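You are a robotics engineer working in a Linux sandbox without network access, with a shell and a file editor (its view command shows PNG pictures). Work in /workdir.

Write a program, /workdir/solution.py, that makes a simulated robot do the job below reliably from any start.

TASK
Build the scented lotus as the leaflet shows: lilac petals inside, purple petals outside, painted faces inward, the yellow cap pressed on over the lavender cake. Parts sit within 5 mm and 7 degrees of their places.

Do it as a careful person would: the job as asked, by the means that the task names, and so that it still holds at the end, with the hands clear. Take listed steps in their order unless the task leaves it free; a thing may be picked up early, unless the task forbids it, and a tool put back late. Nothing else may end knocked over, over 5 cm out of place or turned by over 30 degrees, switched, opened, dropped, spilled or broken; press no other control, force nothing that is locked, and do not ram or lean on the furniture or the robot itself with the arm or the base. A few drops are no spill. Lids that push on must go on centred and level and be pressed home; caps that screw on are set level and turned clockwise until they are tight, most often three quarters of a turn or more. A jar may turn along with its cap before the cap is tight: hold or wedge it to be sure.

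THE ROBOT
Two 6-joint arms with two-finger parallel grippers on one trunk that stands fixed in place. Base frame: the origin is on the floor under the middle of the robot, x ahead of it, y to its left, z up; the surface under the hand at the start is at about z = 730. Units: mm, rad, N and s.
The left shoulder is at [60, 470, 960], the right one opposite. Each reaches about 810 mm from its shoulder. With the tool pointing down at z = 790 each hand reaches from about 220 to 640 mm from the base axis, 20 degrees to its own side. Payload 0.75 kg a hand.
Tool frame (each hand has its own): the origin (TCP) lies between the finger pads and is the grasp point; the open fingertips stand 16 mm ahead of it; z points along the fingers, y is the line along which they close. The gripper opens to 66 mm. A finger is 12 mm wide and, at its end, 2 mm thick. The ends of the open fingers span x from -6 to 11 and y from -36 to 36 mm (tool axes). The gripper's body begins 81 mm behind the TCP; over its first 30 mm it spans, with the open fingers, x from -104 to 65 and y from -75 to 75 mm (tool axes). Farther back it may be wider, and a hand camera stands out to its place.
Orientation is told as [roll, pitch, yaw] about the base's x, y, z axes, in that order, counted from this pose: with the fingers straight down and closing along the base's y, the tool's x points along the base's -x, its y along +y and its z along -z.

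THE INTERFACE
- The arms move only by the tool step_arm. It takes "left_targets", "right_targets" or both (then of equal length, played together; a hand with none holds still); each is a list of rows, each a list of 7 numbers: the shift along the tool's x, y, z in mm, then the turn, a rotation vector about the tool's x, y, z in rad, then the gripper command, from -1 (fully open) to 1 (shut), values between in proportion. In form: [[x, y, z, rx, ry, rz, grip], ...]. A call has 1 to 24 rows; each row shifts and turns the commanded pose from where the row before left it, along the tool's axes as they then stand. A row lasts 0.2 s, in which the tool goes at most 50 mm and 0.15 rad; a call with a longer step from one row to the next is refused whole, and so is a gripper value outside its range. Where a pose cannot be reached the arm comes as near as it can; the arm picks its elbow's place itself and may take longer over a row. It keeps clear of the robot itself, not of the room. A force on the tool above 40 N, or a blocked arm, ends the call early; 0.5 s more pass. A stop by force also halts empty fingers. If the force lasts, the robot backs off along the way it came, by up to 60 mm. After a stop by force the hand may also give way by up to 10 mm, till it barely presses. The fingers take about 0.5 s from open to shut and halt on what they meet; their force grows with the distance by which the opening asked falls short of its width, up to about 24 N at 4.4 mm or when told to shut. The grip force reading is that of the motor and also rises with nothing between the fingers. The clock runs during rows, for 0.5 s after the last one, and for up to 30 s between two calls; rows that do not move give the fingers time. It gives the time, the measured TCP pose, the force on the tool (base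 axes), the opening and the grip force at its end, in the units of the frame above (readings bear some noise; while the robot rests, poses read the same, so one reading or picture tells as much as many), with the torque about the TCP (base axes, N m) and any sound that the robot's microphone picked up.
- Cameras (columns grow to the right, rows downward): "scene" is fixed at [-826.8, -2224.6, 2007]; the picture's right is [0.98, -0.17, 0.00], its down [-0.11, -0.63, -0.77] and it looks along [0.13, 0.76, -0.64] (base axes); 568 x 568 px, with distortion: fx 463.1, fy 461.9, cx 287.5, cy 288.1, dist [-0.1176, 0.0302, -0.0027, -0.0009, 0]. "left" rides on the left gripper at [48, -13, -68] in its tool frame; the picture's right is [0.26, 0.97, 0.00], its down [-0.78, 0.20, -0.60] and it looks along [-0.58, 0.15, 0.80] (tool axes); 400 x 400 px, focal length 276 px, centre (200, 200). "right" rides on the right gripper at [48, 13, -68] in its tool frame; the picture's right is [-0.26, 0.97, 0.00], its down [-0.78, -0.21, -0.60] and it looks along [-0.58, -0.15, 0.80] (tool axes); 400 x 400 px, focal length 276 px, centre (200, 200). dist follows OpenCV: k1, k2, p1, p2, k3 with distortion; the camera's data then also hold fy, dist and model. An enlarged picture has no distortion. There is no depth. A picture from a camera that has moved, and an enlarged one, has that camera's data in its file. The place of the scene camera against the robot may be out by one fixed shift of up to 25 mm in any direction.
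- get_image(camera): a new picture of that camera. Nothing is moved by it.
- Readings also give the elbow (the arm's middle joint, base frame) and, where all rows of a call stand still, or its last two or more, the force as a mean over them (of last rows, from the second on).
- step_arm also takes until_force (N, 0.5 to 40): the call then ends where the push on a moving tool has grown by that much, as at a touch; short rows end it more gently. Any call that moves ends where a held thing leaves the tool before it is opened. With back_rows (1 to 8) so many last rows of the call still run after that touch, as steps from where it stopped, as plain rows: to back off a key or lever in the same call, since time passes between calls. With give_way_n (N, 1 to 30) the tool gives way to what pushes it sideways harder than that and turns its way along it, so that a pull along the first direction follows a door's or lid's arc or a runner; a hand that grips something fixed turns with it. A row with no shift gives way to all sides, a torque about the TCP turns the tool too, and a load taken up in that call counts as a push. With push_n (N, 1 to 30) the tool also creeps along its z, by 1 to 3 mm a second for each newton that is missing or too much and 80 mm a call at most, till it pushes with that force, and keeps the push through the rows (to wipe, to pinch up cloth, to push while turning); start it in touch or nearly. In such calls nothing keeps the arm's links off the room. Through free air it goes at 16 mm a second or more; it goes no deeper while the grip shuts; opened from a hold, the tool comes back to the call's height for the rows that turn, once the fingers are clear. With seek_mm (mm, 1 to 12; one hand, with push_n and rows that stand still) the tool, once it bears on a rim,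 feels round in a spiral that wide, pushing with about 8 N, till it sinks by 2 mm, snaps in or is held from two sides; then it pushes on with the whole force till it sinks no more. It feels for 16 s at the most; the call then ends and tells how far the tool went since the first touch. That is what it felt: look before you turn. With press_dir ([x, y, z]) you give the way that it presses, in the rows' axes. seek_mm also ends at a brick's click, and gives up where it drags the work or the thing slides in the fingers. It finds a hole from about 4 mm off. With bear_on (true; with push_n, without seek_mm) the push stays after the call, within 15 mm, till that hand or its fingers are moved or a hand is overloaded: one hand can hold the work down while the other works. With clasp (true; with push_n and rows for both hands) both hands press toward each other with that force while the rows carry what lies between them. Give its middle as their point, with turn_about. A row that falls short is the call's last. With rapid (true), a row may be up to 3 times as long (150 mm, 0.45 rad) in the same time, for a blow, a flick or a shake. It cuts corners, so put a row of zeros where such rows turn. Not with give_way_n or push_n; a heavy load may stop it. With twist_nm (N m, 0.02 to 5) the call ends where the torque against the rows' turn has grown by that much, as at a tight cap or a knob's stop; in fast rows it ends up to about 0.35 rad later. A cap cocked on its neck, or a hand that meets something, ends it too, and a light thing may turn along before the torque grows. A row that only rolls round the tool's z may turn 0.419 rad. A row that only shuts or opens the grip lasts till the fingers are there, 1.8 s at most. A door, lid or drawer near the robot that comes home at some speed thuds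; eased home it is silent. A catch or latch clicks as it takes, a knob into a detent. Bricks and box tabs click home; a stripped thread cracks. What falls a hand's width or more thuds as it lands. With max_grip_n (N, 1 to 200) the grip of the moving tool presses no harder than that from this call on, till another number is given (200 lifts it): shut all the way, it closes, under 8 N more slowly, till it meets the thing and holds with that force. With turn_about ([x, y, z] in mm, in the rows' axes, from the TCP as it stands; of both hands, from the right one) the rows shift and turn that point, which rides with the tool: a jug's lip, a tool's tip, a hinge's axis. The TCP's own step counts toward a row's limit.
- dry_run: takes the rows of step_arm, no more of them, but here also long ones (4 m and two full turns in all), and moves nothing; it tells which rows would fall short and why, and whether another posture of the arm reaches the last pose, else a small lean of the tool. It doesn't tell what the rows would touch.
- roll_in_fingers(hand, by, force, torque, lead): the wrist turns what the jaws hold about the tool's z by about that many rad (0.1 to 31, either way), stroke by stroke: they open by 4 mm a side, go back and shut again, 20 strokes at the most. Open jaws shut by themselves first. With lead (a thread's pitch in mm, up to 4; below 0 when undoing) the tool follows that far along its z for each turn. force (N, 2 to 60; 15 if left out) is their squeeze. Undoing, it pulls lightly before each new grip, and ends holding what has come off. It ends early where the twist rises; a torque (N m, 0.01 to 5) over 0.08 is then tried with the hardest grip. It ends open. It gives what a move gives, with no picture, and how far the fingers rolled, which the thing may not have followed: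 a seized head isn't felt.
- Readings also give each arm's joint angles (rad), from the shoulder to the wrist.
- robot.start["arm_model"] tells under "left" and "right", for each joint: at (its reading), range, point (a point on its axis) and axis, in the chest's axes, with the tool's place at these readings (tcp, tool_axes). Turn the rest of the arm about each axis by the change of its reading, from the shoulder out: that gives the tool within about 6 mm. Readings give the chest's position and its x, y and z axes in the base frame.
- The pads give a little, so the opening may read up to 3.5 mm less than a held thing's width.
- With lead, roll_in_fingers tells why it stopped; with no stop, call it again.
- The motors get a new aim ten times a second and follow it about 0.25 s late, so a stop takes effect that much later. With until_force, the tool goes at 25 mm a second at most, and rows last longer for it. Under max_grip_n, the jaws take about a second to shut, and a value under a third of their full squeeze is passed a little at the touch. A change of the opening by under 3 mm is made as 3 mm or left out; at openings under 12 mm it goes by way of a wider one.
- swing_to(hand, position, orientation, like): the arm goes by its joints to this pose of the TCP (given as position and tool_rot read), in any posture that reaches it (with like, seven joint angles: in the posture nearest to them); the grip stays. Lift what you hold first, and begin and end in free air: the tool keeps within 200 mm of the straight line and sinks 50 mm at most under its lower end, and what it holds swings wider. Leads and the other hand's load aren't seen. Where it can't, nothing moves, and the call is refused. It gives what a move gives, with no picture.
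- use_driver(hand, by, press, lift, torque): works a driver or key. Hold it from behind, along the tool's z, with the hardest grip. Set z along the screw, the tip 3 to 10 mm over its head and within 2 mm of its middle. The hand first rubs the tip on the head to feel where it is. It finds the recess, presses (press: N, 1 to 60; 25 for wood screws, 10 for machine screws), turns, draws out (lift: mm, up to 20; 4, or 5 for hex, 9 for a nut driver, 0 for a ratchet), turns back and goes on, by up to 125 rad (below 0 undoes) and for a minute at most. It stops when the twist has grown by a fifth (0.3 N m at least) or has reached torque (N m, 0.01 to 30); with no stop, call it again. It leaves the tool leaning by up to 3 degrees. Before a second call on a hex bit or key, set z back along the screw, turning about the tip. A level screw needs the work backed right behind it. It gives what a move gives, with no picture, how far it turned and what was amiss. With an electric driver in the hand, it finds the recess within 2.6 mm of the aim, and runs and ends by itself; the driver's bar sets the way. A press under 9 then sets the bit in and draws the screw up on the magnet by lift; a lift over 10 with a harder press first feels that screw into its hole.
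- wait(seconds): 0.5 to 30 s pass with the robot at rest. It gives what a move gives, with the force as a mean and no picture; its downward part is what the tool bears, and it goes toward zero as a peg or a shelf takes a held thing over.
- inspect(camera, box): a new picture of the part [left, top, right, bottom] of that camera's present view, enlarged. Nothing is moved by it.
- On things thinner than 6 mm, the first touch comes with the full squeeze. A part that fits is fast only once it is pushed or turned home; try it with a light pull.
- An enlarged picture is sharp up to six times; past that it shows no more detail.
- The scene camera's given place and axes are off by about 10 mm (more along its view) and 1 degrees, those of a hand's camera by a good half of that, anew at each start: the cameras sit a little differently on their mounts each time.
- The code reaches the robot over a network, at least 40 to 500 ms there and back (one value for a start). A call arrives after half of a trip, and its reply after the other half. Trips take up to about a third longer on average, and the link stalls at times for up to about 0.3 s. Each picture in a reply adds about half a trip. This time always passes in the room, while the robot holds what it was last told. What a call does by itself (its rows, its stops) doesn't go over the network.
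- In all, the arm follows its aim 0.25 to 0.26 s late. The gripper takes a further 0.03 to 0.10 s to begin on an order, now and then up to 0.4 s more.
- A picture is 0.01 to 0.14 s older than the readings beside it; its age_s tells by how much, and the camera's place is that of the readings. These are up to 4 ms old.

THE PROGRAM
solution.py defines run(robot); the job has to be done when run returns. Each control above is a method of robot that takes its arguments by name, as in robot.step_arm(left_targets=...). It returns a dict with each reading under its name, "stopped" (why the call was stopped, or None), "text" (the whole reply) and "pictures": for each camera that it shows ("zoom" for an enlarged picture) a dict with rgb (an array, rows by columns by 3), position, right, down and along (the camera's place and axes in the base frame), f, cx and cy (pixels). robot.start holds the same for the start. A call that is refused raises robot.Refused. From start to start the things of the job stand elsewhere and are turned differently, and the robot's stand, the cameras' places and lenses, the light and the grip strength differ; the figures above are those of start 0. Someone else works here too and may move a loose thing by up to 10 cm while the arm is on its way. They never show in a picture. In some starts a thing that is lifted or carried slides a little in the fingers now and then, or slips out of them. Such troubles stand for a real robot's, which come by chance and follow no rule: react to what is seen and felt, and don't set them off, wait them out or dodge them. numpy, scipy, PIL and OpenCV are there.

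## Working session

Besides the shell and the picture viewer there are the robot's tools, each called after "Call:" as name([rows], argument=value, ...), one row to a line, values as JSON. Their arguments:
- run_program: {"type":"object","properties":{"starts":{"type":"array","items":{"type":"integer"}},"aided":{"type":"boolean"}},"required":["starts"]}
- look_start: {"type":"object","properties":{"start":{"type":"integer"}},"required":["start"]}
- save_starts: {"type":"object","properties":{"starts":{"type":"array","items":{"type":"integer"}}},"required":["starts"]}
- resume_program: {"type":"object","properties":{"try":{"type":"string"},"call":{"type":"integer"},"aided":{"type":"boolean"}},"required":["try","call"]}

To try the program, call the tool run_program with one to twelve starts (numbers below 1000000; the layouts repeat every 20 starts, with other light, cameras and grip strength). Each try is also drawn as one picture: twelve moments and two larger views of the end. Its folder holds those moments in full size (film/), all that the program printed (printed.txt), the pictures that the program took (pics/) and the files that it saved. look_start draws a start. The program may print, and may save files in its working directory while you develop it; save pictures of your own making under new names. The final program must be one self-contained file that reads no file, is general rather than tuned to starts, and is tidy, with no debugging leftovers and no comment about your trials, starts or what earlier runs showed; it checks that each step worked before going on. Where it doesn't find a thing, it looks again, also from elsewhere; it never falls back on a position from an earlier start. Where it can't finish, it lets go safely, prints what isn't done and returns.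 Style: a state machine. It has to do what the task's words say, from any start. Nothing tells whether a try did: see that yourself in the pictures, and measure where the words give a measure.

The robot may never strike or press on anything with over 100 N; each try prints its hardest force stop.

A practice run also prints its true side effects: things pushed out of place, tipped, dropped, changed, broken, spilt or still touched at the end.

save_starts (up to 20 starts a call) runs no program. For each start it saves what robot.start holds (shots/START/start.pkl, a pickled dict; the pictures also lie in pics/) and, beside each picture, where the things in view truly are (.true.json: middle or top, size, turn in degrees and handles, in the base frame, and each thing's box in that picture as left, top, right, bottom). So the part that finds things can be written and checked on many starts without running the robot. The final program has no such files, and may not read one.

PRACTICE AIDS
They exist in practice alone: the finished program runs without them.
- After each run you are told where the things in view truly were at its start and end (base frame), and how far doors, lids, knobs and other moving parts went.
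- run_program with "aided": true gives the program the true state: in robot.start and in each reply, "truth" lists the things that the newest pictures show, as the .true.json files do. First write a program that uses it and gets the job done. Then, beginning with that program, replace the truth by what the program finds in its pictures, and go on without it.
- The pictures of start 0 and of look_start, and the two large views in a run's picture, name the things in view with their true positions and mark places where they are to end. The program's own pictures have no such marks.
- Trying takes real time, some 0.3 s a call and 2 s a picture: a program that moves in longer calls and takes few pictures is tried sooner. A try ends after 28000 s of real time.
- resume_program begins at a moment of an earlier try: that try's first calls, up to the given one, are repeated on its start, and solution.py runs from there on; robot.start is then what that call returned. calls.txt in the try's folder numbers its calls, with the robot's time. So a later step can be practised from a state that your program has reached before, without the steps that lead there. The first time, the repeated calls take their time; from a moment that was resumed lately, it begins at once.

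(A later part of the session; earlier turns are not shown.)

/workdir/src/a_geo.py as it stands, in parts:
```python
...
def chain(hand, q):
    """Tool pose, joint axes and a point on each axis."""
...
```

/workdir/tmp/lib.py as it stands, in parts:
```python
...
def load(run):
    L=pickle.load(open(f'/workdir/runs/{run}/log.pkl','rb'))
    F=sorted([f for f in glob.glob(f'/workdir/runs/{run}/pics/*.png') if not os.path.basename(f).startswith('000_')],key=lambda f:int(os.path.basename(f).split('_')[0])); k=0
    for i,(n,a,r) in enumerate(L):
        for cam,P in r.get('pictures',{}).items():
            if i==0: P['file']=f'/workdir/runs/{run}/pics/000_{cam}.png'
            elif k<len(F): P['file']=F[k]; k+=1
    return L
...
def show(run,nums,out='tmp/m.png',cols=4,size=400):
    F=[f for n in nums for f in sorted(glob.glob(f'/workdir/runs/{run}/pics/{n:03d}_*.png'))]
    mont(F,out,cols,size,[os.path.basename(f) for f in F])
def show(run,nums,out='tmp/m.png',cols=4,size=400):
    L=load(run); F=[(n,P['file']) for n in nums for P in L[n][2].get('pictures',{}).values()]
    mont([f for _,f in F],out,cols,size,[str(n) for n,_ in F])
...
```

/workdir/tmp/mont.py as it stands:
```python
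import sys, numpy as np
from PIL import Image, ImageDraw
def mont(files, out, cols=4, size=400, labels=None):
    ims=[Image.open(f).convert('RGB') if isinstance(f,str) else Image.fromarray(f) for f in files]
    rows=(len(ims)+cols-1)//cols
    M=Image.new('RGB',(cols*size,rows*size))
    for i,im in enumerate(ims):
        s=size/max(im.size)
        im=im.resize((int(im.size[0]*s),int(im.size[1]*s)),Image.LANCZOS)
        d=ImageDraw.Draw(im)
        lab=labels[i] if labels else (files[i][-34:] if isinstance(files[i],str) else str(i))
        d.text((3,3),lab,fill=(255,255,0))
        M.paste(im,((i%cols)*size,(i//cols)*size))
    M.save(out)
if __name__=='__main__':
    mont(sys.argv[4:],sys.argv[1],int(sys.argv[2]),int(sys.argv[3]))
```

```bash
                ways.append(way)
                self.shoot(arm)
        grid = floor_grid(spot, (200, 200))
        self.take_stock(grid[grid[:, 0, 0] < self.home[0, 3] + 190], (8, 22, 42), 0.45)
        return self.choose

    def take_stock(self, grid, heights, least):
        """Gives a place to each missing part that the pictures taken show."""
        cell, views = self.cell, self.views()
        for part in cell.missing() if views and grid.size else ():
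            if part.model in SEATS:
                found = [(score - 0.25 * sum(np.linalg.norm(point - decoy) < 30 for decoy in self.decoys), point)
                         for score, point in round_candidates(views, part.model, grid, heights)]
                score, point = max(found, key=lambda f: f[0], default=(0, None))
                log("found", part.model.name, *found)
                if score > least:
                    part.place = shift(*point - part.model.middle)
        if views and grid.size and any(part.model not in SEATS for part in cell.missing()):
            for model, pose in find_petals(cell, views, grid):
                cell.add_petal(model, pose)
        log("parts", *[(p.model.name[:3], p.place[:3, 3].round(), round(heading(p.place[:, 0]) * 57)) for p in cell.parts if p.place is not None])
        if all(part.model in SEATS for part in cell.missing()) or cell.built():
            self.shots = []

    def lose(self, part, where):
        part.place = part.holder = part.seat = None
        self.last_seen, self.shots = where, []

    def find_base(self):
        """Looks for the base afresh; of the five ways in which it fits, the petals built in tell the right one."""
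        cell = self.cell
        arms = self.free_arms(cell.base[:3, 3])
        tries, acting = self.count(self.find_base) - 1, self.arm
        arm = self.engage(arms[tries % len(arms)])
        middle = cell.base[:3, 3] + 30 * Z
        sides = arm.vantages(middle[None], lambda points, eye: np.zeros(1), (72, 60, 50), (400, 340))
        if arm.face(middle, sides[tries // 2 % 5:]) is not None:
            view = arm.look()
            fit = search_base(view, cell.rig.level)
            if fit is not None:
                cell.base = level_pose(max((same_way(fit.pose, cell.base) @ turn(Z, rad(72) * k) for k in range(5)),
                                           key=lambda pose: petal_agreement(cell, view, pose)), cell.rig.level)
                sight_base(arm, [view], loose=8)
        if self.held is not None:
            self.rest(arm)
            self.arm = acting
        return self.choose

    def examine(self):
        """Looks closely at a round part from two sides to learn how it stands or lies."""
        cell, part, model = self.cell, self.part, self.part.model
        middle, ways, wide, close = apply(part.place, model.middle), [], [], []
        arm, ball = self.engage(self.free_arms(middle)[0]), 1.3 * model.radius * np.vstack([np.eye(3), -np.eye(3)[:2]])
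        for _ in range(2):
            sides = arm.vantages(middle + ball, cell.screen([part]), (62, 48, 76, 36), (200, 260, 330, 400))
            way = arm.face(middle, [s for s in sides if all(direction(*s[:2]) @ w < np.cos(rad(35)) for w in ways)])
            if way is None:
                break
            ways.append(way)
            wide.append(arm.look())
            heights = (middle[2] - cell.rig.level,) if len(wide) == 1 else range(3, 64, 6)
            found = round_candidates(wide, model, floor_grid(middle * [1, 1, 0] + cell.rig.level * Z, (45, 45)), heights)
            if not found:
                break
            middle = found[0][1]
            close.append(arm.zoom(middle + 1.5 * ball))
        fit = close and sight_posture(cell, close, part, middle)
        if not fit or fit.match < 0.45:
            self.decoys.append(middle)
            self.lose(part, middle)
            raise Setback(f"the {model.name} is not where it was")
        part.place = squared(model, fit.pose)
        log("examined", apply(part.place, model.middle), part.place[:3, 2], middle)
        return self.plan

    # ----- turning the base

    def turn_base(self):
        cell = self.cell
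        strokes = base_strokes(cell, [k for k in range(1, 10, 2) if self.is_empty(k)], self.home[:3, 3], self.turn_left, self.axle)
        if not strokes:
            return self.plan
        stroke, arm = strokes[0], self.engage(strokes[0].arm, SOCKET_OPENING)
        log("stroke", arm.hand, stroke.grip[:3, 2], stroke.grip[:3, 0], stroke.cost)
        arm.go(arm.joints_for(cell.base @ stroke.grip @ shift(0, 0, -40)))
        planned = cell.base
        seen = sight_base(arm, [arm.look()])
        arm.slide(seen @ stroke.grip, 8)
        arm.settle(seen @ stroke.grip, PAD, (1.5, 2.5, 2.5))
        cell.base_lost = True
        arm.shut(200)
        width = arm.opening
        if abs(width - 2 * BASE.HALF_SOCKET[1]) > 3:
            raise Setback("the socket is not between the fingers")
        grip, correction = inverse(seen) @ arm.pose, seen @ inverse(planned)
        for leg in stroke.legs:
            way = (leg[-1] @ grip)[:3, 3] - (leg[-2] @ grip)[:3, 3]
            drag = BASE_DRAG * unit(way) * min(1, np.linalg.norm(way)) * (leg is stroke.legs[0] or leg is stroke.legs[-1])
            path = [arm.joints_near(correction @ pose @ grip, apply(pose @ grip, PAD)) for pose in leg]
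            if any(q is None for q in path):
                break
            arm.follow(path, force=drag, point=PAD)
            cell.base = level_pose(arm.pose @ inverse(grip), cell.rig.level)
            log("leg", arm.opening, gap(correction @ leg[-1] @ grip, arm.pose) * [1, 1, 1, 57, 57, 57], cell.reading[arm.hand + "_wrist_force"], cell.reading[arm.hand + "_torque"])
            if abs(arm.opening - width) > 1.8:
                self.axle = min(self.axle + 10, 75)
                break
        arm.relax()
        arm.set_opening(SOCKET_OPENING)
        arm.slide(arm.pose @ shift(0, 0, -40), pivot=PAD)
        sight_base(arm, [arm.look()], loose=10)
        log("base now", gap(self.home, cell.base) * [1, 1, 1, 57.3, 57.3, 57.3])
        return self.choose

    # ----- taking a part

    def take_poses(self):
        """The tool's pose just clear of the part and its pose on the part."""
        arm, part = self.arm, self.part
        if self.is_round:
            tool = squared(part.model, part.place) @ turn(Z, self.grasp.take) @ self.grasp.grip
            return tool @ shift(0, 0, -45), tool
        foot, tool = apply(part.place, 10 * Z), part.place @ self.grasp.grip
        if part.holder is not None:
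            tool = about(foot, 0.6 * swing(part.place[:3, 2], Z)) @ tool
        tool, over_tip = arm.nearest(tool, foot), apply(part.place, (part.model.length + 20) * Z)
        return arm.nearest(shift(*over_tip - apply(tool, PAD)) @ tool, over_tip), tool

    def approach(self):
        part, cell = self.part, self.cell
        arm = self.engage(self.grasp.arm, self.handling.opening)
        above = self.take_poses()[0]
        arm.go(arm.joints_for(above if self.is_round else arm.taking_in(above, part.place[:3, 3])))
        if self.is_round:
            fit, seat = sight_loose(cell, [arm.look(), arm.zoom(apply(part.place, part.model.points), 20)], part), np.eye(4)
        elif part.holder is not None:
            fit, seat = sight_stand(cell, [arm.look()], part)
        else:
            part.place = sight_base(arm, [arm.look()]) @ inverse(self.goal.pose) @ part.place
            return self.take
        log("loose", fit.match, fit.count, gap(part.place, fit.pose @ seat) * [1, 1, 1, 57, 57, 57], apply(fit.pose @ seat, part.model.middle))
        if fit.match < 0.55:
            self.lose(part, part.place[:3, 3])
            raise Setback(f"the {part.model.name} is not where it was")
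        part.place = fit.pose @ seat
        if part.holder is not None:
            cell.holders[part.holder] = level_pose(fit.pose, cell.rig.level)
        return self.take

    def take(self):
        arm, part, handling = self.arm, self.part, self.handling
        above, tool = self.take_poses()
        if np.linalg.norm(apply(above, PAD) - apply(arm.pose, PAD)) > 3:
            arm.slide(above, 8, PAD)
        arm.slide(tool, 10, PAD)
        arm.settle(tool, PAD, (1.5, 1.5, 1.0) if self.is_round else (2, 2, 2))
        arm.shut(handling.squeeze)
        log("grip", arm.opening, self.cell.reading[arm.hand + "_grasp_force"])
        if not self.holding():
            raise Setback(f"the {part.model.name} is not between the fingers")
        self.held = inverse(arm.pose) @ part.place @ turn(Z, self.grasp.take) if self.is_round else inverse(self.grasp.grip)
        self.held[1, 3] = 0
        way_out = Z if self.is_round or part.holder is not None else part.place[:3, 2]
        self.origin = part.place, part.holder, arm.pose
        arm.load, part.place, part.holder = apply(self.held, part.model.points), None, None
        arm.slide(shift(*32 * way_out) @ arm.pose, 5, apply(self.held, 10 * Z))
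        return self.carry

    def holding(self):
        width = self.handling.width
        return max(width - 5, 1.2) < self.grasp.arm.opening < width + 4

    # ----- putting it in

    def tool_over(self, height):
        """The tool pose at which the held part stands so high over its seat."""
        goal = self.goal
        target = goal.target @ shift(0, 0, height) if goal.fixture else lifted(goal.target, height)
        if self.is_round:
            planned = target @ turn(Z, self.grasp.put) @ self.grasp.grip @ self.held
            target = frame(rotation(swing(planned[:3, 2], target[:3, 2])) @ planned[:3, :3], target[:3, 3])
        return target @ inverse(self.held)

    def hover(self):
        return self.tool_over(self.goal.travel + 16)

    def offset(self):
        """The held part's pose against its seat."""
        return inverse(self.goal.target) @ self.arm.pose @ self.held

    def carry(self):
        self.arm = arm = self.grasp.arm
        if self.goal.fixture is BASE:
            self.goal.pose = self.cell.base
        q = arm.joints_for(self.hover())
        path = None if q is None else arm.route(q)
        if path is None:
            return self.put_back
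        arm.play(path)
        return self.align

    def measure(self):
        """Sights the held part and, in the same pictures, what it is to go into."""
        arm, model, goal = self.arm, self.part.model, self.goal
        foot = apply(arm.pose @ self.held, np.array([[x, y, z] for x in (-20, 20) for y in (-20, 20) for z in (-12, 28)]))
        views = [arm.look(), arm.zoom(foot)]
        held = sight_held(arm, views, model, self.held) if self.holding() else None
        if held is None:
            raise Setback(f"the {model.name} does not show in the hand")
        self.held, arm.load = held, apply(held, model.points)
        if goal.fixture is BASE:
            goal.pose = sight_base(arm, views, [(model, arm.pose @ held)])
        elif goal.fixture is HOLDER:
            goal.pose = sight_holder(self.cell, views, goal, [(model, arm.pose @ held)])

    def align(self):
        self.measure()
        move = gap(self.arm.pose @ self.held, self.hover() @ self.held)
        log("offset", self.offset()[:3, 3], move[3:] * 57)
        if self.arm.joints_for(self.tool_over(0)) is None:
            return self.put_back
        if np.linalg.norm(move[:3]) > 8 or np.linalg.norm(move[3:]) > rad(4):
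            self.arm.slide(self.hover(), 5)
            return self.align
        return self.enter if self.goal.fixture else self.set_down

    def lower(self, *heights, force=0.0):
        """Takes the held part through these heights over its seat; tells the height that it has reached."""
        arm, target = self.arm, self.goal.target
        stops = [arm.pose, *(self.tool_over(height) for height in heights)]
        lines = [arm.line(a, b, 5.5) for a, b in zip(stops, stops[1:])]
        if None in lines:
            raise Setback(f"the {arm.hand} arm cannot reach the place of the {self.part.model.name}")
        arm.follow(sum(lines, []), force=-force * target[:3, 2], point=self.held[:3, 3])
        log("lower", heights[-1], force, self.offset()[:3, 3], target[:3, :3].T @ self.cell.reading[arm.hand + "_wrist_force"], arm.opening, self.cell.reading.get("heard"))
        return self.offset()[2, 3]

    def enter(self):
        travel = self.goal.travel
        return self.back_off if self.lower(travel + 8, max(travel - 7, 0)) > travel - 2.5 else self.press

    def back_off(self):
        self.arm.slide(shift(*6 * self.goal.target[:3, 2]) @ self.arm.pose, 6)
        self.arm.slide(self.hover(), 6)
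        return self.align if self.count(self.back_off) % 4 else self.put_back

    def press(self):
        goal = self.goal
        for force in range(0, goal.push + 1, 4):
            height = self.lower(-2 if goal.push else -0.5, force=force)
            if self.part.model is CAP and "snap" in self.cell.reading.get("heard", ""):
                break
            if height > goal.travel * 0.6 and force:
                return self.back_off
        return self.release

    def set_down(self):
        self.lower(6, -1.5)
        return self.release

    def put_back(self):
        """Gets rid of a part that cannot be fitted as it is held, so that it can be taken anew."""
        arm, (place, _, tool) = self.grasp.arm, self.origin
        self.arm = arm
        if not self.is_round:
            goals = holder_goals(self.cell, arm, self.part, self.held)
            if not goals:
                raise Setback(f"no holder can take the {self.part.model.name}")
            self.goal = goals[(self.count(self.put_back) - 1) // 2 % len(goals)][1]
            return self.carry
        tool = lifted(tool, apply(place, self.part.model.points)[:, 2].min() - apply(tool, arm.load)[:, 2].min())
        arm.go(arm.joints_for(lifted(tool, 30)))
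        arm.slide(tool, 4)
        self.goal = Goal(None, np.eye(4), tool @ self.held)
        return self.release

    def release(self):
        arm, part, goal = self.arm, self.part, self.goal
        arm.relax()
        arm.set_opening(min(arm.opening + (7 if self.is_round else 11), WIDE_OPEN))
        arm.load = self.held = None
        if goal.fixture is BASE:
            self.count_as_built(part, goal.seat)
        else:
            part.place, part.holder = goal.target, goal.holder
        way_out = 40 * Z if self.is_round else 90 * goal.target[:3, 2]
        arm.slide(shift(*way_out) @ arm.pose, 10, PAD)
        return self.choose

    # ----- checking

    def count_as_built(self, part, seat):
        part.seat, self.reviewed = seat, False
        self.unchecked.append(part)

    def check(self):
        """Looks at a part from the side; one that does not sit home counts as loose again."""
        cell, part, model = self.cell, self.part, self.part.model
        pose, tries = cell.base @ part.seat, self.count(self.check) - 1
        points = apply(pose, model.points[model.points[:, 2] > self.handling.travel])
        for arm in self.free_arms(points.mean(0) + 3 * (pose - cell.base)[:3, 3]) if self.arm is None or tries else (self.arm, self.arm.other):
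            sides = arm.vantages(points, cell.screen([part]), (50, 40, 62), (220, 280) if self.is_round else (280, 340))
            sides = [side for side in sides if self.is_round or abs(direction(*side[:2]) @ pose[:3, 0]) > 0.45]
            if self.engage(arm).face(points.mean(0), sides[3 * (tries % 2):]) is not None:
                break
        views = [arm.look(), arm.zoom(np.vstack([points, pose[:3, 3]]))]
        base = sight_base(arm, views)
        fit = sight_seated(cell, views, part, base)
        error = inverse(base @ part.seat) @ fit.pose
        log("placed", fit.match, fit.count, gap(np.eye(4), error) * [1, 1, 1, 57, 57, 57])
        if fit.match > 0.5 and error[2, 3] < (2 if model is CAP else 3.5) and error[2, 2] > np.cos(rad(6)):
            self.unchecked.remove(part)
        elif tries % 2:
            self.unchecked.remove(part)
            if fit.match > 0.5:
                part.place, part.seat = cell.base @ part.seat @ error, None
            else:
                self.lose(part, pose[:3, 3])
            raise Setback(f"the {model.name} does not sit in its place")
        return self.choose

    def review(self):
        """Looks at the whole flower from both sides; what does not plainly sit home is checked closely."""
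        cell, sound = self.cell, []
        outline = np.vstack([apply(cell.base @ part.seat, part.model.points) for part in cell.built()])
        for arm in cell.arms.values():
            sides = self.engage(arm).vantages(outline, lambda points, eye: np.zeros(1), (58, 48), (400, 350))
            for skip in (1, 2):
                if arm.face(outline.mean(0), sides[skip:]) is not None:
                    views = [arm.look(), arm.zoom(outline)]
                    base = sight_base(arm, views)
                    for part in cell.built()[2:]:
                        fit = sight_seated(cell, views, part, base)
                        error = inverse(base @ part.seat) @ fit.pose
                        log("review", part.model.name, fit.match, fit.count, gap(np.eye(4), error) * [1, 1, 1, 57, 57, 57])
                        if fit.match > 0.55 and fit.count > 60 and error[2, 3] < 3 and error[2, 2] > np.cos(rad(5)):
                            sound.append(part)
        self.unchecked, self.reviewed = [part for part in cell.built()[2:] if part not in sound], True
        return self.choose

    # ----- setbacks and the end

    def recover(self):
        """Backs the acting arm out, after sorting out whether it still holds its part."""
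        arm, part = self.arm, self.part
        if self.held is not None and not self.holding():
            place, holder, _ = self.origin
            at = (self.grasp.arm.pose @ self.held)[:3, 3]
            self.grasp.arm.load = self.held = None
            if self.goal.fixture is BASE and np.linalg.norm(at - self.goal.target[:3, 3]) < self.goal.travel + 25:
                self.count_as_built(part, self.goal.seat)
            elif np.linalg.norm(at - place[:3, 3]) < 20:
                part.place, part.holder = place, holder
            else:
                self.lose(part, at)
        if arm is not None:
            arm.anchor()
            way_out = -arm.pose[:3, 2]
            if arm.load is not None:
                way_out = Z if self.is_round else (arm.pose @ self.held)[:3, 2]
            elif arm.opening < WIDE_OPEN - 3:
                arm.set_opening(min(arm.opening + 12, WIDE_OPEN))
            if arm.room()(arm.q) < 50:
                arm.follow(arm.line(arm.pose, shift(*way_out * (30 if arm.load is not None else 70)) @ arm.pose, 8, PAD) or [arm.q])
        return self.choose

    def give_up(self):
        """Puts down what is in the hand before the job is broken off."""
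        self.trouble = "broken off"
        return self.stop if self.held is None else self.put_back

    def stop(self):
        cell = self.cell
        undone = [part.model.name for part in cell.parts if part.seat is None or part in self.unchecked]
        for arm in cell.arms.values():
            try:
                if arm.load is not None:
                    arm.lay_down()
                self.rest(arm)
            except Setback as setback:
                print(f"The {arm.hand} arm is not clear: {setback}")
        print("Not done, not built in: " + ", ".join(undone) if undone else "The lotus is built.")


def run(robot):
    Job(robot).run()
E
python3 - <<'E'
exec(open('/workdir/tmp/sub.py').read())
cut('e_arm.py','    def go(self','    def set_opening','''    def go(self, goal):
        path = None if goal is None else self.route(goal)
        if path is None:
            raise Setback(f"the {self.hand} arm finds no free way")
        self.play(path)

    def play(self, path):
        """Follows a route, starting and ending gently."""
        steps, goal = [self.q, *path], path[-1]
        self.follow([0.6 * steps[0] + 0.4 * steps[1], *path[:-1], 0.5 * (steps[-2] + goal), 0.15 * steps[-2] + 0.85 * goal, goal])

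    def lay_down(self):
        """Lowers what the hand holds to the board and lets go of it."""
        drop = apply(self.pose, self.load)[:, 2].min() - self.cell.rig.level
        room, path = self.room(), self.line(self.pose, lifted(self.pose, -drop), 6, PAD) or []
        path = list(takewhile(lambda q: room(q) > 0, path))
        if path:
            self.follow(path)
        self.set_opening(min(self.opening + 12, 66))
        self.load = None
        self.slide(self.pose @ shift(0, 0, -70), 10, PAD)

''')
sub('e_arm.py',("def route(self, goal, ignore=()):","def route(self, goal):"),("room, start = self.room(ignore), self.q","room, start = self.room(), self.q"),
("    def vantages(self",'''    def taking_in(self, pose, point):
        """The tool pose, shifted as far as it takes for the camera to have the point well inside its picture."""
        for aside in range(0, 49, 6):
            shifted = self.nearest(pose @ shift(aside, 0, 0), apply(pose, PAD + aside * X))
            local = apply(inverse(shifted @ self.cell.rig.mount(self.hand)), point)
            if local[1] / local[2] > -0.48:
                break
        return shifted

    def vantages(self'''),
("class Setback(","PAD = np.array([3.5, 0, 13.0])\n\n\nclass Setback("))
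sub('h_plan.py',("PAD = np.array([3.5, 0, 13.0])\n",""))
sub('a_geo.py',("import product","import product, takewhile"))
sub('f_cell.py',('''    def obstacles(self''','''    def add_petal(self, model, pose):
        """Notes a petal seen standing in a holder, unless it is known already or none of its kind is missing."""
        distances = [np.linalg.norm((pose - holder)[:2, 3]) for holder in self.holders]
        index = int(np.argmin(distances)) if min(distances, default=99) < 30 else len(self.holders)
        part = next((part for part in self.missing() if part.model is model), None)
        if part is not None and index not in [other.holder for other in self.parts]:
            part.place, part.holder = pose, index
            self.holders[index:index + 1] = [level_pose(pose, self.rig.level)]

    def obstacles(self'''))
sub('i_sense.py',('def showing(','''def petal_agreement(cell, view, base):
    """How well the petals built in would cover petal colour in the picture if the base stood so, in coarse steps."""
    points = [apply(base @ part.seat, part.model.points) for part in cell.built() if part.model not in SEATS]
    return round(6 * mask_share([view], [colour_mask(view, LILAC)], np.vstack(points)[None])[0]) if points else 0


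def showing('''))
sub('j_job.py',("            goal.pose = sight_holder(self.cell, views, goal, [(model, arm.pose @ held)])","            goal.pose = sight_holder(self.cell, views, goal, [(model, arm.pose @ held)])"))
sub('i_sense.py',('''"""The pose of an empty holder as this camera sees it, or None."""''','''"""The pose of an empty holder as this camera sees it."""'''),("    return fit.pose if fit.match > 0.5 else None\n",'''    if fit.match < 0.5:
        raise Setback("the holder is not where it was")
    return fit.pose
'''))
sub('x_dbg.py',("'Grasp','Stroke')","'Grasp','Stroke','Goal')"),("if isinstance(x,(Petal,Round)): return ('@model',x.name)","if isinstance(x,(Petal,Round)): return ('@model',x.name)\n    if x is BASE or x is HOLDER: return ('@model',type(x).__name__)\n    if isinstance(x,Counter): return x"),
("_MODELS={m.name:m for m in (CUP,CAKE,CAP,LILAC,PURPLE)}","_MODELS={m.name:m for m in (CUP,CAKE,CAP,LILAC,PURPLE)}; _MODELS.update(Base=BASE,Holder=HOLDER)"),
("return {k:_plain(v,memo) for k,v in x.items()}","return {_plain(k,memo):_plain(v,memo) for k,v in x.items()}"),
("    if isinstance(x,dict): return {k:_alive(v,memo) for k,v in x.items()}","    if isinstance(x,Counter): return x\n    if isinstance(x,dict): return {_alive(k,memo):_alive(v,memo) for k,v in x.items()}"))
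E
./build.sh "_ch=Job.choose" "def choose(s): return None if len(s.cell.built())>=3 and not s.unchecked else _ch(s)" "Job.choose=choose"; python3 -m pyflakes solution.py 2>/dev/null | head
```

```text
2235 solution.py
```

Call:
run_program(starts=[109,112,14,111], aided=true)

```text
start 109: the program ran to its end; ended at 747 s after 308 calls; force stops 0; side effects: none; picture: runs/021_start109/film.png
truly, at the start (base frame, mm): scent cup middle [399.0, 386.0, 752.0], turned 84.0 degrees; lavender cake middle [495.0, 474.0, 745.0], turned -6.0 degrees; lilac petal middle [358.0, 255.0, 810.0], turned -90.0 degrees; lilac petal middle [418.0, 292.0, 810.0], turned -90.0 degrees; lilac petal middle [478.0, 329.0, 810.0], turned -90.0 degrees; lilac petal middle [538.0, 366.0, 810.0], turned -90.0 degrees; lilac petal middle [598.0, 403.0, 810.0], turned -90.0 degrees; purple petal middle [351.0, -195.0, 825.0], turned -90.0 degrees; purple petal middle [411.0, -232.0, 825.0], turned -90.0 degrees; purple petal middle [471.0, -269.0, 825.0], turned -90.0 degrees; purple petal middle [531.0, -306.0, 825.0], turned -90.0 degrees; purple petal middle [591.0, -343.0, 825.0], turned -90.0 degrees; flower heart cap middle [450.0, -136.0, 754.0], turned 36.0 degrees; grey craft board middle [480.0, 30.0, 744.0], turned -90.0 degrees; lotus base middle [515.0, 30.0, 764.0], turned -90.0 degrees
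truly, at the end (base frame, mm): scent cup middle [515.0, 30.0, 776.0], turned 114.0 degrees; lavender cake middle [495.0, 474.0, 745.0], turned -6.0 degrees; lilac petal middle [358.0, 255.0, 810.0], turned -90.0 degrees; lilac petal middle [418.0, 292.0, 810.0], turned -90.0 degrees; lilac petal middle [478.0, 329.0, 810.0], turned -90.0 degrees; lilac petal middle [538.0, 366.0, 810.0], turned -90.0 degrees; lilac petal middle [598.0, 403.0, 810.0], turned -90.0 degrees; purple petal middle [350.0, -195.0, 825.0], turned -90.0 degrees; purple petal middle [410.0, -232.0, 825.0], turned -90.0 degrees; purple petal middle [470.0, -269.0, 825.0], turned -90.0 degrees; purple petal middle [530.0, -306.0, 825.0], turned -90.0 degrees; purple petal middle [590.0, -343.0, 825.0], turned -90.0 degrees; flower heart cap middle [450.0, -136.0, 754.0], turned 36.0 degrees
Setback: the left arm was stopped: stopped in row 12 (left hand): the arm was blocked; the commanded pose is now the me None
Setback: the left arm was stopped: stopped in row 12 (left hand): the arm was blocked; the commanded pose is now the me None
Setback: the left arm was stopped: stopped in row 13 (left hand): the arm was blocked (forearm on something outside); t None
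Setback: the left arm was stopped: stopped in row 12 (left hand): the arm was blocked; the commanded pose is now the me None
Setback: the left arm was stopped: stopped in row 12 (left hand): the arm was blocked (forearm on something outside); t None
Setback: the left arm was stopped: stopped in row 12 (left hand): the arm was blocked (forearm on something outside); t None
Setback: the left arm was stopped: stopped in row 12 (left hand): the arm was blocked; the commanded pose is now the me None
Setback: the left arm was stopped: stopped in row 12 (left hand): the arm was blocked; the commanded pose is now the me None
Setback: the left arm was stopped: stopped in row 12 (left hand): the arm was blocked (forearm on something outside); t None
Setback: the left arm was stopped: stopped in row 13 (left hand): the arm was blocked; the commanded pose is now the me None
Setback: the left arm was stopped: stopped in row 12 (left hand): the arm was blocked; the commanded pose is now the me None
Setback: the left arm was stopped: stopped in row 12 (left hand): the arm was blocked (forearm on something outside); t None
Setback: the left arm was stopped: stopped in row 13 (left hand): the arm was blocked; the commanded pose is now the me None
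Setback: the left arm was stopped: stopped in row 12 (left hand): the arm was blocked (forearm on something outside); t None
Setback: the left arm was stopped: stopped in row 12 (left hand): the arm was blocked; the commanded pose is now the me None
Not done, not built in: lavender cake, yellow cap, lilac petal, lilac petal, lilac petal, lilac petal, lilac petal, purple petal, purple petal, purple petal, purple petal, purple petal
last: 306 == stop lavender cake t=739 built 1

start 112: the program ran to its end; ended at 258 s after 142 calls; force stops 0; side effects: none; picture: runs/021_start112/film.png
truly, at the start (base frame, mm): scent cup middle [485.0, 452.0, 749.0], turned 17.0 degrees; lavender cake middle [498.0, 228.0, 754.0], turned -152.0 degrees; lilac petal middle [308.0, 255.0, 810.0], turned -90.0 degrees; lilac petal middle [368.0, 292.0, 810.0], turned -90.0 degrees; lilac petal middle [428.0, 329.0, 810.0], turned -90.0 degrees; lilac petal middle [488.0, 366.0, 810.0], turned -90.0 degrees; lilac petal middle [548.0, 403.0, 810.0], turned -90.0 degrees; purple petal middle [301.0, -195.0, 825.0], turned -90.0 degrees; purple petal middle [361.0, -232.0, 825.0], turned -90.0 degrees; purple petal middle [421.0, -269.0, 825.0], turned -90.0 degrees; purple petal middle [481.0, -306.0, 825.0], turned -90.0 degrees; purple petal middle [541.0, -343.0, 825.0], turned -90.0 degrees; flower heart cap middle [449.0, -197.0, 754.0], turned 68.0 degrees; lotus base middle [465.0, 30.0, 764.0], turned -90.0 degrees; grey craft board middle [430.0, 30.0, 744.0], turned -90.0 degrees; scented lotus leaflet middle [764.0, 43.0, 863.0], turned -85.0 degrees
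truly, at the end (base frame, mm): scent cup middle [466.0, 30.0, 776.0], turned -152.0 degrees; lavender cake middle [465.0, 30.0, 784.0], turned -170.0 degrees; lilac petal middle [308.0, 255.0, 810.0], turned -90.0 degrees; lilac petal middle [368.0, 292.0, 810.0], turned -90.0 degrees; lilac petal middle [428.0, 329.0, 810.0], turned -90.0 degrees; lilac petal middle [488.0, 366.0, 810.0], turned -90.0 degrees; lilac petal middle [548.0, 403.0, 810.0], turned -90.0 degrees; purple petal middle [359.0, -232.0, 825.0], turned -90.0 degrees; purple petal middle [419.0, -269.0, 825.0], turned -90.0 degrees; purple petal middle [480.0, -306.0, 825.0], turned -90.0 degrees; purple petal middle [540.0, -343.0, 825.0], turned -90.0 degrees; flower heart cap middle [466.0, 30.0, 798.0], turned -71.0 degrees; lotus base middle [465.0, 30.0, 764.0], turned -90.0 degrees; grey craft board middle [430.0, 30.0, 744.0], turned -90.0 degrees; scented lotus leaflet middle [764.0, 43.0, 863.0], turned -85.0 degrees
last: 142 == choose yellow cap t=258 built 3

start 14: the program ran to its end; ended at 595 s after 250 calls; force stops 0; side effects: none; picture: runs/021_start14/film.png
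truly, at the start (base frame, mm): scent cup middle [525.0, 261.0, 752.0], turned 78.0 degrees; lavender cake middle [730.0, 375.0, 745.0], turned 96.0 degrees; lilac petal middle [408.0, 255.0, 810.0], turned -90.0 degrees; lilac petal middle [468.0, 292.0, 810.0], turned -90.0 degrees; lilac petal middle [528.0, 329.0, 810.0], turned -90.0 degrees; lilac petal middle [588.0, 366.0, 810.0], turned -90.0 degrees; lilac petal middle [648.0, 403.0, 810.0], turned -90.0 degrees; purple petal middle [401.0, -195.0, 825.0], turned -90.0 degrees; purple petal middle [461.0, -232.0, 825.0], turned -90.0 degrees; purple petal middle [521.0, -269.0, 825.0], turned -90.0 degrees; purple petal middle [581.0, -306.0, 825.0], turned -90.0 degrees; purple petal middle [641.0, -343.0, 825.0], turned -90.0 degrees; flower heart cap middle [589.0, -140.0, 754.0], turned -51.0 degrees; grey craft board middle [530.0, 30.0, 744.0], turned -90.0 degrees; lotus base middle [565.0, 30.0, 764.0], turned -90.0 degrees
truly, at the end (base frame, mm): scent cup middle [565.0, 31.0, 776.0], turned -102.0 degrees; lavender cake middle [730.0, 375.0, 745.0], turned 96.0 degrees; lilac petal middle [408.0, 255.0, 810.0], turned -90.0 degrees; lilac petal middle [468.0, 292.0, 810.0], turned -90.0 degrees; lilac petal middle [528.0, 329.0, 810.0], turned -90.0 degrees; lilac petal middle [588.0, 366.0, 810.0], turned -90.0 degrees; lilac petal middle [648.0, 403.0, 810.0], turned -90.0 degrees; purple petal middle [400.0, -195.0, 825.0], turned -90.0 degrees; purple petal middle [460.0, -232.0, 825.0], turned -90.0 degrees; purple petal middle [520.0, -269.0, 825.0], turned -90.0 degrees; purple petal middle [580.0, -306.0, 825.0], turned -90.0 degrees; purple petal middle [640.0, -343.0, 825.0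], turned -90.0 degrees; flower heart cap middle [589.0, -140.0, 754.0], turned -51.0 degrees
Setback: no arm can get at the lavender cake None
Setback: no arm can get at the lavender cake None
Setback: no arm can get at the lavender cake None
Setback: no arm can get at the lavender cake None
Setback: no arm can get at the lavender cake None
Setback: no arm can get at the lavender cake None
Setback: no arm can get at the lavender cake None
Setback: no arm can get at the lavender cake None
Setback: no arm can get at the lavender cake None
Setback: no arm can get at the lavender cake None
Setback: no arm can get at the lavender cake None
Setback: no arm can get at the lavender cake None
Setback: no arm can get at the lavender cake None
Setback: no arm can get at the lavender cake None
Setback: no arm can get at the lavender cake None
Not done, not built in: lavender cake, yellow cap, lilac petal, lilac petal, lilac petal, lilac petal, lilac petal, purple petal, purple petal, purple petal, purple petal, purple petal
last: 248 == stop lavender cake t=587 built 1

start 111: the program ran to its end; ended at 497 s after 235 calls; force stops 0; side effects: none; picture: runs/021_start111/film.png
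truly, at the start (base frame, mm): scent cup middle [347.0, 142.0, 752.0], turned -92.0 degrees; lavender cake middle [419.0, 289.0, 754.0], turned -6.0 degrees; lilac petal middle [358.0, 305.0, 810.0], turned -90.0 degrees; lilac petal middle [418.0, 342.0, 810.0], turned -90.0 degrees; lilac petal middle [478.0, 379.0, 810.0], turned -90.0 degrees; lilac petal middle [537.0, 416.0, 810.0], turned -90.0 degrees; lilac petal middle [598.0, 453.0, 810.0], turned -90.0 degrees; purple petal middle [351.0, -145.0, 825.0], turned -90.0 degrees; purple petal middle [411.0, -182.0, 825.0], turned -90.0 degrees; purple petal middle [471.0, -219.0, 825.0], turned -90.0 degrees; purple petal middle [531.0, -256.0, 825.0], turned -90.0 degrees; purple petal middle [591.0, -293.0, 825.0], turned -90.0 degrees; flower heart cap middle [582.0, -189.0, 754.0], turned 171.0 degrees; grey craft board middle [480.0, 80.0, 744.0], turned -90.0 degrees; lotus base middle [515.0, 80.0, 764.0], turned -90.0 degrees; scented lotus leaflet middle [797.0, 140.0, 863.0], turned -98.0 degrees
truly, at the end (base frame, mm): scent cup middle [516.0, 79.0, 781.0], turned 72.0 degrees; lavender cake middle [419.0, 289.0, 754.0], turned -6.0 degrees; lilac petal middle [358.0, 305.0, 810.0], turned -90.0 degrees; lilac petal middle [418.0, 342.0, 810.0], turned -90.0 degrees; lilac petal middle [478.0, 379.0, 810.0], turned -90.0 degrees; lilac petal middle [538.0, 416.0, 810.0], turned -90.0 degrees; lilac petal middle [598.0, 453.0, 810.0], turned -90.0 degrees; purple petal middle [350.0, -145.0, 825.0], turned -90.0 degrees; purple petal middle [410.0, -182.0, 825.0], turned -90.0 degrees; purple petal middle [470.0, -219.0, 825.0], turned -90.0 degrees; purple petal middle [530.0, -256.0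, 825.0], turned -90.0 degrees; purple petal middle [590.0, -293.0, 825.0], turned -90.0 degrees; flower heart cap middle [582.0, -189.0, 754.0], turned 171.0 degrees
Setback: the scent cup does not sit in its place None
Setback: no arm can get at the scent cup None
Setback: no arm can get at the scent cup None
Setback: no arm can get at the scent cup None
Setback: no arm can get at the scent cup None
Setback: no arm can get at the scent cup None
Setback: no arm can get at the scent cup None
Setback: no arm can get at the scent cup None
Setback: no arm can get at the scent cup None
Setback: no arm can get at the scent cup None
Setback: no arm can get at the scent cup None
Setback: no arm can get at the scent cup None
Setback: no arm can get at the scent cup None
Setback: no arm can get at the scent cup None
Setback: no arm can get at the scent cup None
Setback: no arm can get at the scent cup None
Not done, not built in: scent cup, lavender cake, yellow cap, lilac petal, lilac petal, lilac petal, lilac petal, lilac petal, purple petal, purple petal, purple petal, purple petal, purple petal
last: 234 == stop scent cup t=492 built 0
```

```bash
cd /workdir && cut -c1-330 runs/021_start109/trace.txt | sed -n '8,75p'; echo; grep -m3 SETBACK runs/021_start109/trace.txt
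```

```text
29 == survey  t=72
48 found scent cup (0.85 [401.1 386.1 756.1])
48 found lavender cake (0.82 [489.6 466.8 756.1])
48 found yellow cap (0.87 [ 441.2 -129.1  756.1])
48 parts (sce [401. 386. 743.] 0) (lav [490. 467. 741.] 0) (yel [ 441. -129.  741.] 0) (lil [355. 254. 745.] -1) (lil [415. 291. 745.] -1) (lil [473. 328. 745.] 0) (lil [535. 365. 746.] -1) (lil [598. 402. 746.] 2) (pur [ 417. -231.  746.] -2) (pur [ 596. -342.  748.] 0) (pur [ 477. -268.  747.] 0) (pur [ 536. -305.  748.] 2) (p
48 == choose  t=114
48 == examine scent cup t=114
57 posture (0.84 0.37 533 [0. 0. 1.]) (0.84 0.38 535 [0. 0. 1.]) (0.84 0.38 537 [0. 0. 1.]) (0.84 0.38 536 [0. 0. 1.]) (0.84 0.38 540 [0. 0. 1.]) (0.84 0.38 532 [0. 0. 1.])
57 examined [397.7 384.1 753.8] [0. 0. 1.] [395.  381.3 774.7]
57 == plan scent cup t=135
57 grasp left [ 0.3  0.  -0.9] 260.02 290.02 0.89 [513.2  30.4 765.1]
57 == approach scent cup t=135
63 loose 0.81 512 [ 0.2 -1.  -1.9  0.5 -0.3 -0. ] [397.8 383.  751.9]
63 == take scent cup t=153
67 grip 41.00 13.70
68 == carry scent cup t=167
69 == align scent cup t=173
71 held 0.66 394 [ 0.7  0.1 -1.2  1.3 -0.1 -0.5]
71 base left 0.75 556 [ 1.4 -0.6 -2.   0.1  0.2 -0.1]
71 offset [-1.6  1.8 29.1] [ 0.8 -1.4 -0.2]
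71 == enter scent cup t=173
72 lower 3.60 0.00 [ 0.4 -1.   3.2] [ 3.8 -3.   2.7] 41.00 None
72 == press scent cup t=177
73 lower -2 0 [ 0.7 -1.5 -0.1] [ 4.3 -3.6  6.8] 41.00 None
74 lower -2 4 [-0.3 -0.3 -0.7] [ 9.  -9.2 -0.7] 41.00 None
74 == release scent cup t=181
77 == choose scent cup t=186
77 == check scent cup t=186
82 base left 0.72 1198 [-1.   0.1 -0.7  0.1 -0.  -0.1]
82 placed 0.81 440 [ 0.1 -0.6 -1.7  0.4  0.9 -0. ]
82 == choose scent cup t=192
82 == examine lavender cake t=192
89 posture (0.76 0.76 230 [-0.1 -1.  -0. ]) (0.77 0.75 231 [0.1 1.  0. ]) (0.76 0.77 229 [-0.1 -1.  -0. ]) (0.77 0.75 231 [0.1 1.  0. ]) (0.77 0.75 232 [0.1 1.  0. ]) (0.76 0.76 230 [0.1 1.  0.1])
89 examined [493.5 472.4 746.5] [-0.1 -1.  -0. ] [492.4 472.1 749.8]
89 == plan lavender cake t=208
89 grasp left [-0.7  0.  -0.7] 60.00 180.01 4.94 [513.7  29.9 771.1]
89 == approach lavender cake t=208
94 SETBACK the left arm was stopped: stopped in row 12 (left hand): the arm was blocked; the commanded pose is now the measured one
94 == recover lavender cake t=226
96 == choose lavender cake t=229
96 == examine lavender cake t=229
104 posture (0.76 0.75 231 [0.1 1.  0. ]) (0.76 0.75 228 [-0.1 -1.  -0. ]) (0.75 0.76 231 [0.1 1.  0. ]) (0.76 0.75 228 [-0.1 -1.  -0. ]) (0.75 0.76 232 [0.1 1.  0. ]) (0.75 0.76 229 [0.1 1.  0. ])
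104 examined [493.6 472.5 747.5] [0.1 1.  0. ] [492.5 472.7 750.3]
104 == plan lavender cake t=245
104 grasp left [-0.7  0.  -0.7] 260.02 180.01 4.81 [513.7  29.9 771.1]
104 == approach lavender cake t=245
109 SETBACK the left arm was stopped: stopped in row 12 (left hand): the arm was blocked; the commanded pose is now the measured one
109 == recover lavender cake t=262
111 == choose lavender cake t=265
111 == examine lavender cake t=265
119 posture (0.75 0.76 230 [-0.1 -1.  -0. ]) (0.76 0.74 230 [0.1 1.  0. ]) (0.76 0.74 231 [0.1 1.  0. ]) (0.75 0.75 231 [0.1 1.  0. ]) (0.74 0.76 229 [-0.1 -1.  -0. ]) (0.74 0.76 228 [-0.1 -1.  -0. ])
119 examined [493.6 473.1 746.7] [-0.1 -1.  -0. ] [492.3 472.5 749.1]
119 == plan lavender cake t=282
119 grasp left [-0.7  0.  -0.7] 60.00 180.01 4.86 [513.7  29.9 771.1]
119 == approach lavender cake t=282
124 SETBACK the left arm was stopped: stopped in row 13 (left hand): the arm was blocked (forearm on something outside); the commanded pose is now the measured one
124 == recover lavender cake t=299
126 == choose lavender cake t=302
126 == examine lavender cake t=302
134 posture (0.76 0.76 229 [-0.1 -1.  -0. ]) (0.76 0.76 229 [-0.1 -1.  -0. ]) (0.76 0.74 230 [0.1 1.  0. ]) (0.76 0.74 229 [0.1 1.  0. ]) (0.75 0.75 230 [0.1 1.  0.1]) (0.74 0.76 228 [-0.1 -1.  -0. ])
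134 examined [493.  472.8 746.9] [-0.1 -1.  -0. ] [492.  472.3 749.5]
134 == plan lavender cake t=318
134 grasp left [-0.7  0.  -0.7] 90.01 180.01 5.03 [513.7  29.9 771.1]
134 == approach lavender cake t=318
139 SETBACK the left arm was stopped: stopped in row 12 (left hand): the arm was blocked; the commanded pose is now the measured one
139 == recover lavender cake t=336
141 == choose lavender cake t=339
141 == examine lavender cake t=339

94 SETBACK the left arm was stopped: stopped in row 12 (left hand): the arm was blocked; the commanded pose is now the measured one
109 SETBACK the left arm was stopped: stopped in row 12 (left hand): the arm was blocked; the commanded pose is now the measured one
124 SETBACK the left arm was stopped: stopped in row 13 (left hand): the arm was blocked (forearm on something outside); the commanded pose is now the measured one
```

```bash
cd /workdir && cut -c1-300 runs/021_start111/trace.txt | sed -n '14,62p'
```

```text
48 == examine scent cup t=99
56 posture (0.85 0.22 544 [ 0. -0.  1.]) (0.85 0.22 545 [0. 0. 1.]) (0.85 0.22 541 [ 0. -0.  1.]) (0.85 0.22 541 [ 0. -0.  1.]) (0.85 0.22 540 [ 0. -0.  1.]) (0.85 0.22 541 [ 0. -0.  1.])
56 examined [346.7 141.8 753. ] [ 0. -0.  1.] [342.6 141.2 775. ]
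56 == plan scent cup t=116
56 grasp left [-0.2  0.  -1. ] 320.02 120.01 0.66 [513.6  81.  764.5]
56 == approach scent cup t=116
61 loose 0.83 594 [ 0.4  0.3 -2.3  0.6 -0.1 -0. ] [347.  141.9 750.6]
61 == take scent cup t=128
63 grip 40.70 13.60
64 == carry scent cup t=137
66 == align scent cup t=146
68 held 0.72 427 [ 0.1 -0.3 -1.1  2.1  0.   0.3]
68 base left 0.75 768 [ 1.9 -1.7  0.1 -0.1  0.1 -0.1]
68 offset [-3.3  0.6 26.6] [-0.9  2.   0.3]
68 == enter scent cup t=146
69 lower 3.60 0.00 [ 2.2 -1.5  7.4] [-10.2   8.    4.9] 40.60 None
69 == press scent cup t=149
70 lower -2 0 [0.  0.1 1.1] [-0.  -0.4 10.2] 40.40 None
71 lower -2 4 [ 0.5 -0.1  1.6] [ 0.3  1.6 13.8] 40.40 None
71 == release scent cup t=152
74 == choose scent cup t=157
74 == check scent cup t=157
80 base left 0.73 1200 [-0.9  1.7  0.4  0.  -0.   0.1]
80 placed 0.80 488 [ 2.  -2.6  5.1 -9.3 -7.5  0. ]
80 == choose scent cup t=168
80 == check scent cup t=168
84 base left 0.71 1175 [-1.5 -1.4 -0.9  0.1  0.1 -0.1]
84 placed 0.73 458 [ 1.8 -3.3  5.9 -8.5 -7.3  0.1]
84 SETBACK the scent cup does not sit in its place
84 == recover scent cup t=174
85 == choose scent cup t=176
85 == examine scent cup t=176
93 posture (0.86 0.27 552 [-0.2  0.2  1. ]) (0.86 0.27 545 [-0.2  0.2  1. ]) (0.86 0.27 554 [-0.2  0.2  1. ]) (0.86 0.27 551 [-0.2  0.2  1. ]) (0.86 0.27 554 [-0.2  0.2  1. ]) (0.83 0.27 559 [-0.1  0.2  1. ])
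93 examined [515.5  78.9 779.9] [-0.2  0.2  1. ] [509.9  81.  792.1]
93 == plan scent cup t=190
93 SETBACK no arm can get at the scent cup
93 == recover scent cup t=190
94 == choose scent cup t=195
94 == examine scent cup t=195
103 posture (0.86 0.28 549 [-0.2  0.2  1. ]) (0.86 0.28 551 [-0.2  0.2  1. ]) (0.86 0.28 547 [-0.2  0.2  1. ]) (0.86 0.28 552 [-0.2  0.2  1. ]) (0.86 0.28 547 [-0.2  0.2  0.9]) (0.81 0.28 573 [-0.2  0.   1. ])
103 examined [515.2  79.  780.8] [-0.2  0.2  1. ] [510.6  79.9 793.5]
103 == plan scent cup t=211
103 SETBACK no arm can get at the scent cup
103 == recover scent cup t=211
104 == choose scent cup t=216
104 == examine scent cup t=216
113 posture (0.86 0.27 545 [-0.2  0.2  0.9]) (0.86 0.27 550 [-0.2  0.2  1. ]) (0.86 0.27 550 [-0.2  0.2  1. ]) (0.86 0.27 550 [-0.2  0.2  1. ]) (0.86 0.27 552 [-0.2  0.2  1. ]) (0.83 0.27 557 [-0.1  0.2  1. ])
113 examined [515.4  79.  780.8] [-0.2  0.2  0.9] [510.6  80.4 794.2]
113 == plan scent cup t=233
```

```bash
cd /workdir && python3 - <<'E'
exec(open('tmp/lib.py').read())
L=load('021_start109')
for i in (92,93,94,95,109,124):
    r=L[i][2]; print(i,L[i][0],r.get('left_position'),r.get('left_elbow'),r.get('left_joint angles'),r.get('left_wrist_force'))
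    if 'left_joint angles' in r: print('  wrist',chain('left',np.array(r['left_joint angles'])[[0,1,3,4,5,6]])[2][3])
print(L[94][2]['text'][:600])
L=load('021_start111')
for i in range(64,81):
    r=L[i][2]; print(i,L[i][0],[(t['centre'],t['tilt']) for t in r.get('truth',[]) if 'cup' in t['name']],r.get('heard'))
show('021_start111',[67,68,79,80],size=400)
E
ls runs/021_start109/film
```

```text
92 step_arm [489.4, 491.8, 845.4] [281.9, 520.1, 1164.0] [-0.222, 0.644, 0.0, 1.433, 0.377, 1.442, -1.079] [-4.1, -1.4, 0.9]
  wrist [ 538.1   577.92 1018.69]
93 step_arm [501.3, 477.7, 855.7] [285.0, 536.9, 1156.0] [-0.286, 0.677, 0.0, 1.431, 0.634, 1.48, -2.276] [1.9, -1.9, -0.8]
  wrist [ 532.11  608.83 1003.  ]
94 swing_to [500.8, 478.2, 855.0] [285.0, 536.9, 1156.0] [-0.288, 0.677, 0.0, 1.431, 0.628, 1.48, -2.272] [-0.3, -0.3, -2.0]
  wrist [ 531.84  609.77 1003.  ]
95 swing_to [501.0, 478.2, 855.2] [285.0, 536.1, 1156.0] [-0.288, 0.677, 0.0, 1.431, 0.628, 1.48, -2.274] [-2.0, -0.9, 0.0]
  wrist [ 531.84  609.77 1003.  ]
109 swing_to [501.0, 478.4, 855.2] [285.8, 536.9, 1155.0] [-0.286, 0.681, 0.0, 1.424, 0.625, 1.487, -2.297] [-5.1, -1.8, -1.2]
  wrist [ 533.31  609.18 1002.83]
124 swing_to [502.2, 477.9, 845.2] [290.9, 538.0, 1148.9] [-0.284, 0.707, 0.0, 1.415, 0.628, 1.48, -2.293] [-4.2, -2.2, -0.3]
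  wrist [535.86 608.9  992.29]
time: 225.6
left_position: [500.8, 478.2, 855.0]
left_tool_rot: [-0.023, -0.742, -1.77]
left_wrist_force: [-0.3, -0.3, -2.0]
left_torque: [0.02, 0.07, -0.07]
left_grip_width: 48.0
left_grasp_force: 0.1
left_joint angles: [-0.288, 0.677, 0.0, 1.431, 0.628, 1.48, -2.272]
left_elbow: [285.0, 536.9, 1156.0]
right_position: [264.2, -332.0, 1091.1]
right_tool_rot: [0.026, 0.028, -0.07]
right_wrist_force: [0.0, 0.7, 0.5]
right_torque: [0.01, 0.01, 0.02]
right_grip_width: 65.9
right_grasp_force: 0.0
right_joint angles: [0.564, -0.363, 0.0, 1.836, 0.038, 1.676, 0.637]
right_elbow: [17.0, -496.9, 1262.1
64 step_arm [([348.0, 141.0, 786.0], 0)] None
65 step_arm [([468.0, 94.0, 867.0], 6)] None
66 step_arm [([512.0, 80.0, 804.0], 0)] None
67 get_image [([512.0, 80.0, 803.0], 0)] None
68 inspect [([512.0, 80.0, 803.0], 0)] None
69 step_arm [([518.0, 78.0, 785.0], 2)] None
70 step_arm [([516.0, 79.0, 781.0], 15)] None
71 step_arm [([515.0, 79.0, 781.0], 16)] None
72 step_arm [([516.0, 79.0, 782.0], 16)] None
73 step_arm [([516.0, 79.0, 781.0], 18)] None
74 step_arm [([516.0, 79.0, 781.0], 18)] None
75 swing_to [([516.0, 79.0, 781.0], 18)] None
76 step_arm [([516.0, 79.0, 781.0], 18)] None
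77 step_arm [([516.0, 79.0, 781.0], 18)] None
78 step_arm [([516.0, 79.0, 781.0], 18)] None
79 get_image [([516.0, 79.0, 781.0], 18)] None
80 inspect [([516.0, 79.0, 781.0], 18)] None
00_0s.png
01_34s.png
02_80s.png
03_103s.png
04_135s.png
05_173s.png
06_239s.png
07_298s.png
08_375s.png
09_468s.png
10_645s.png
11_747s.png
```

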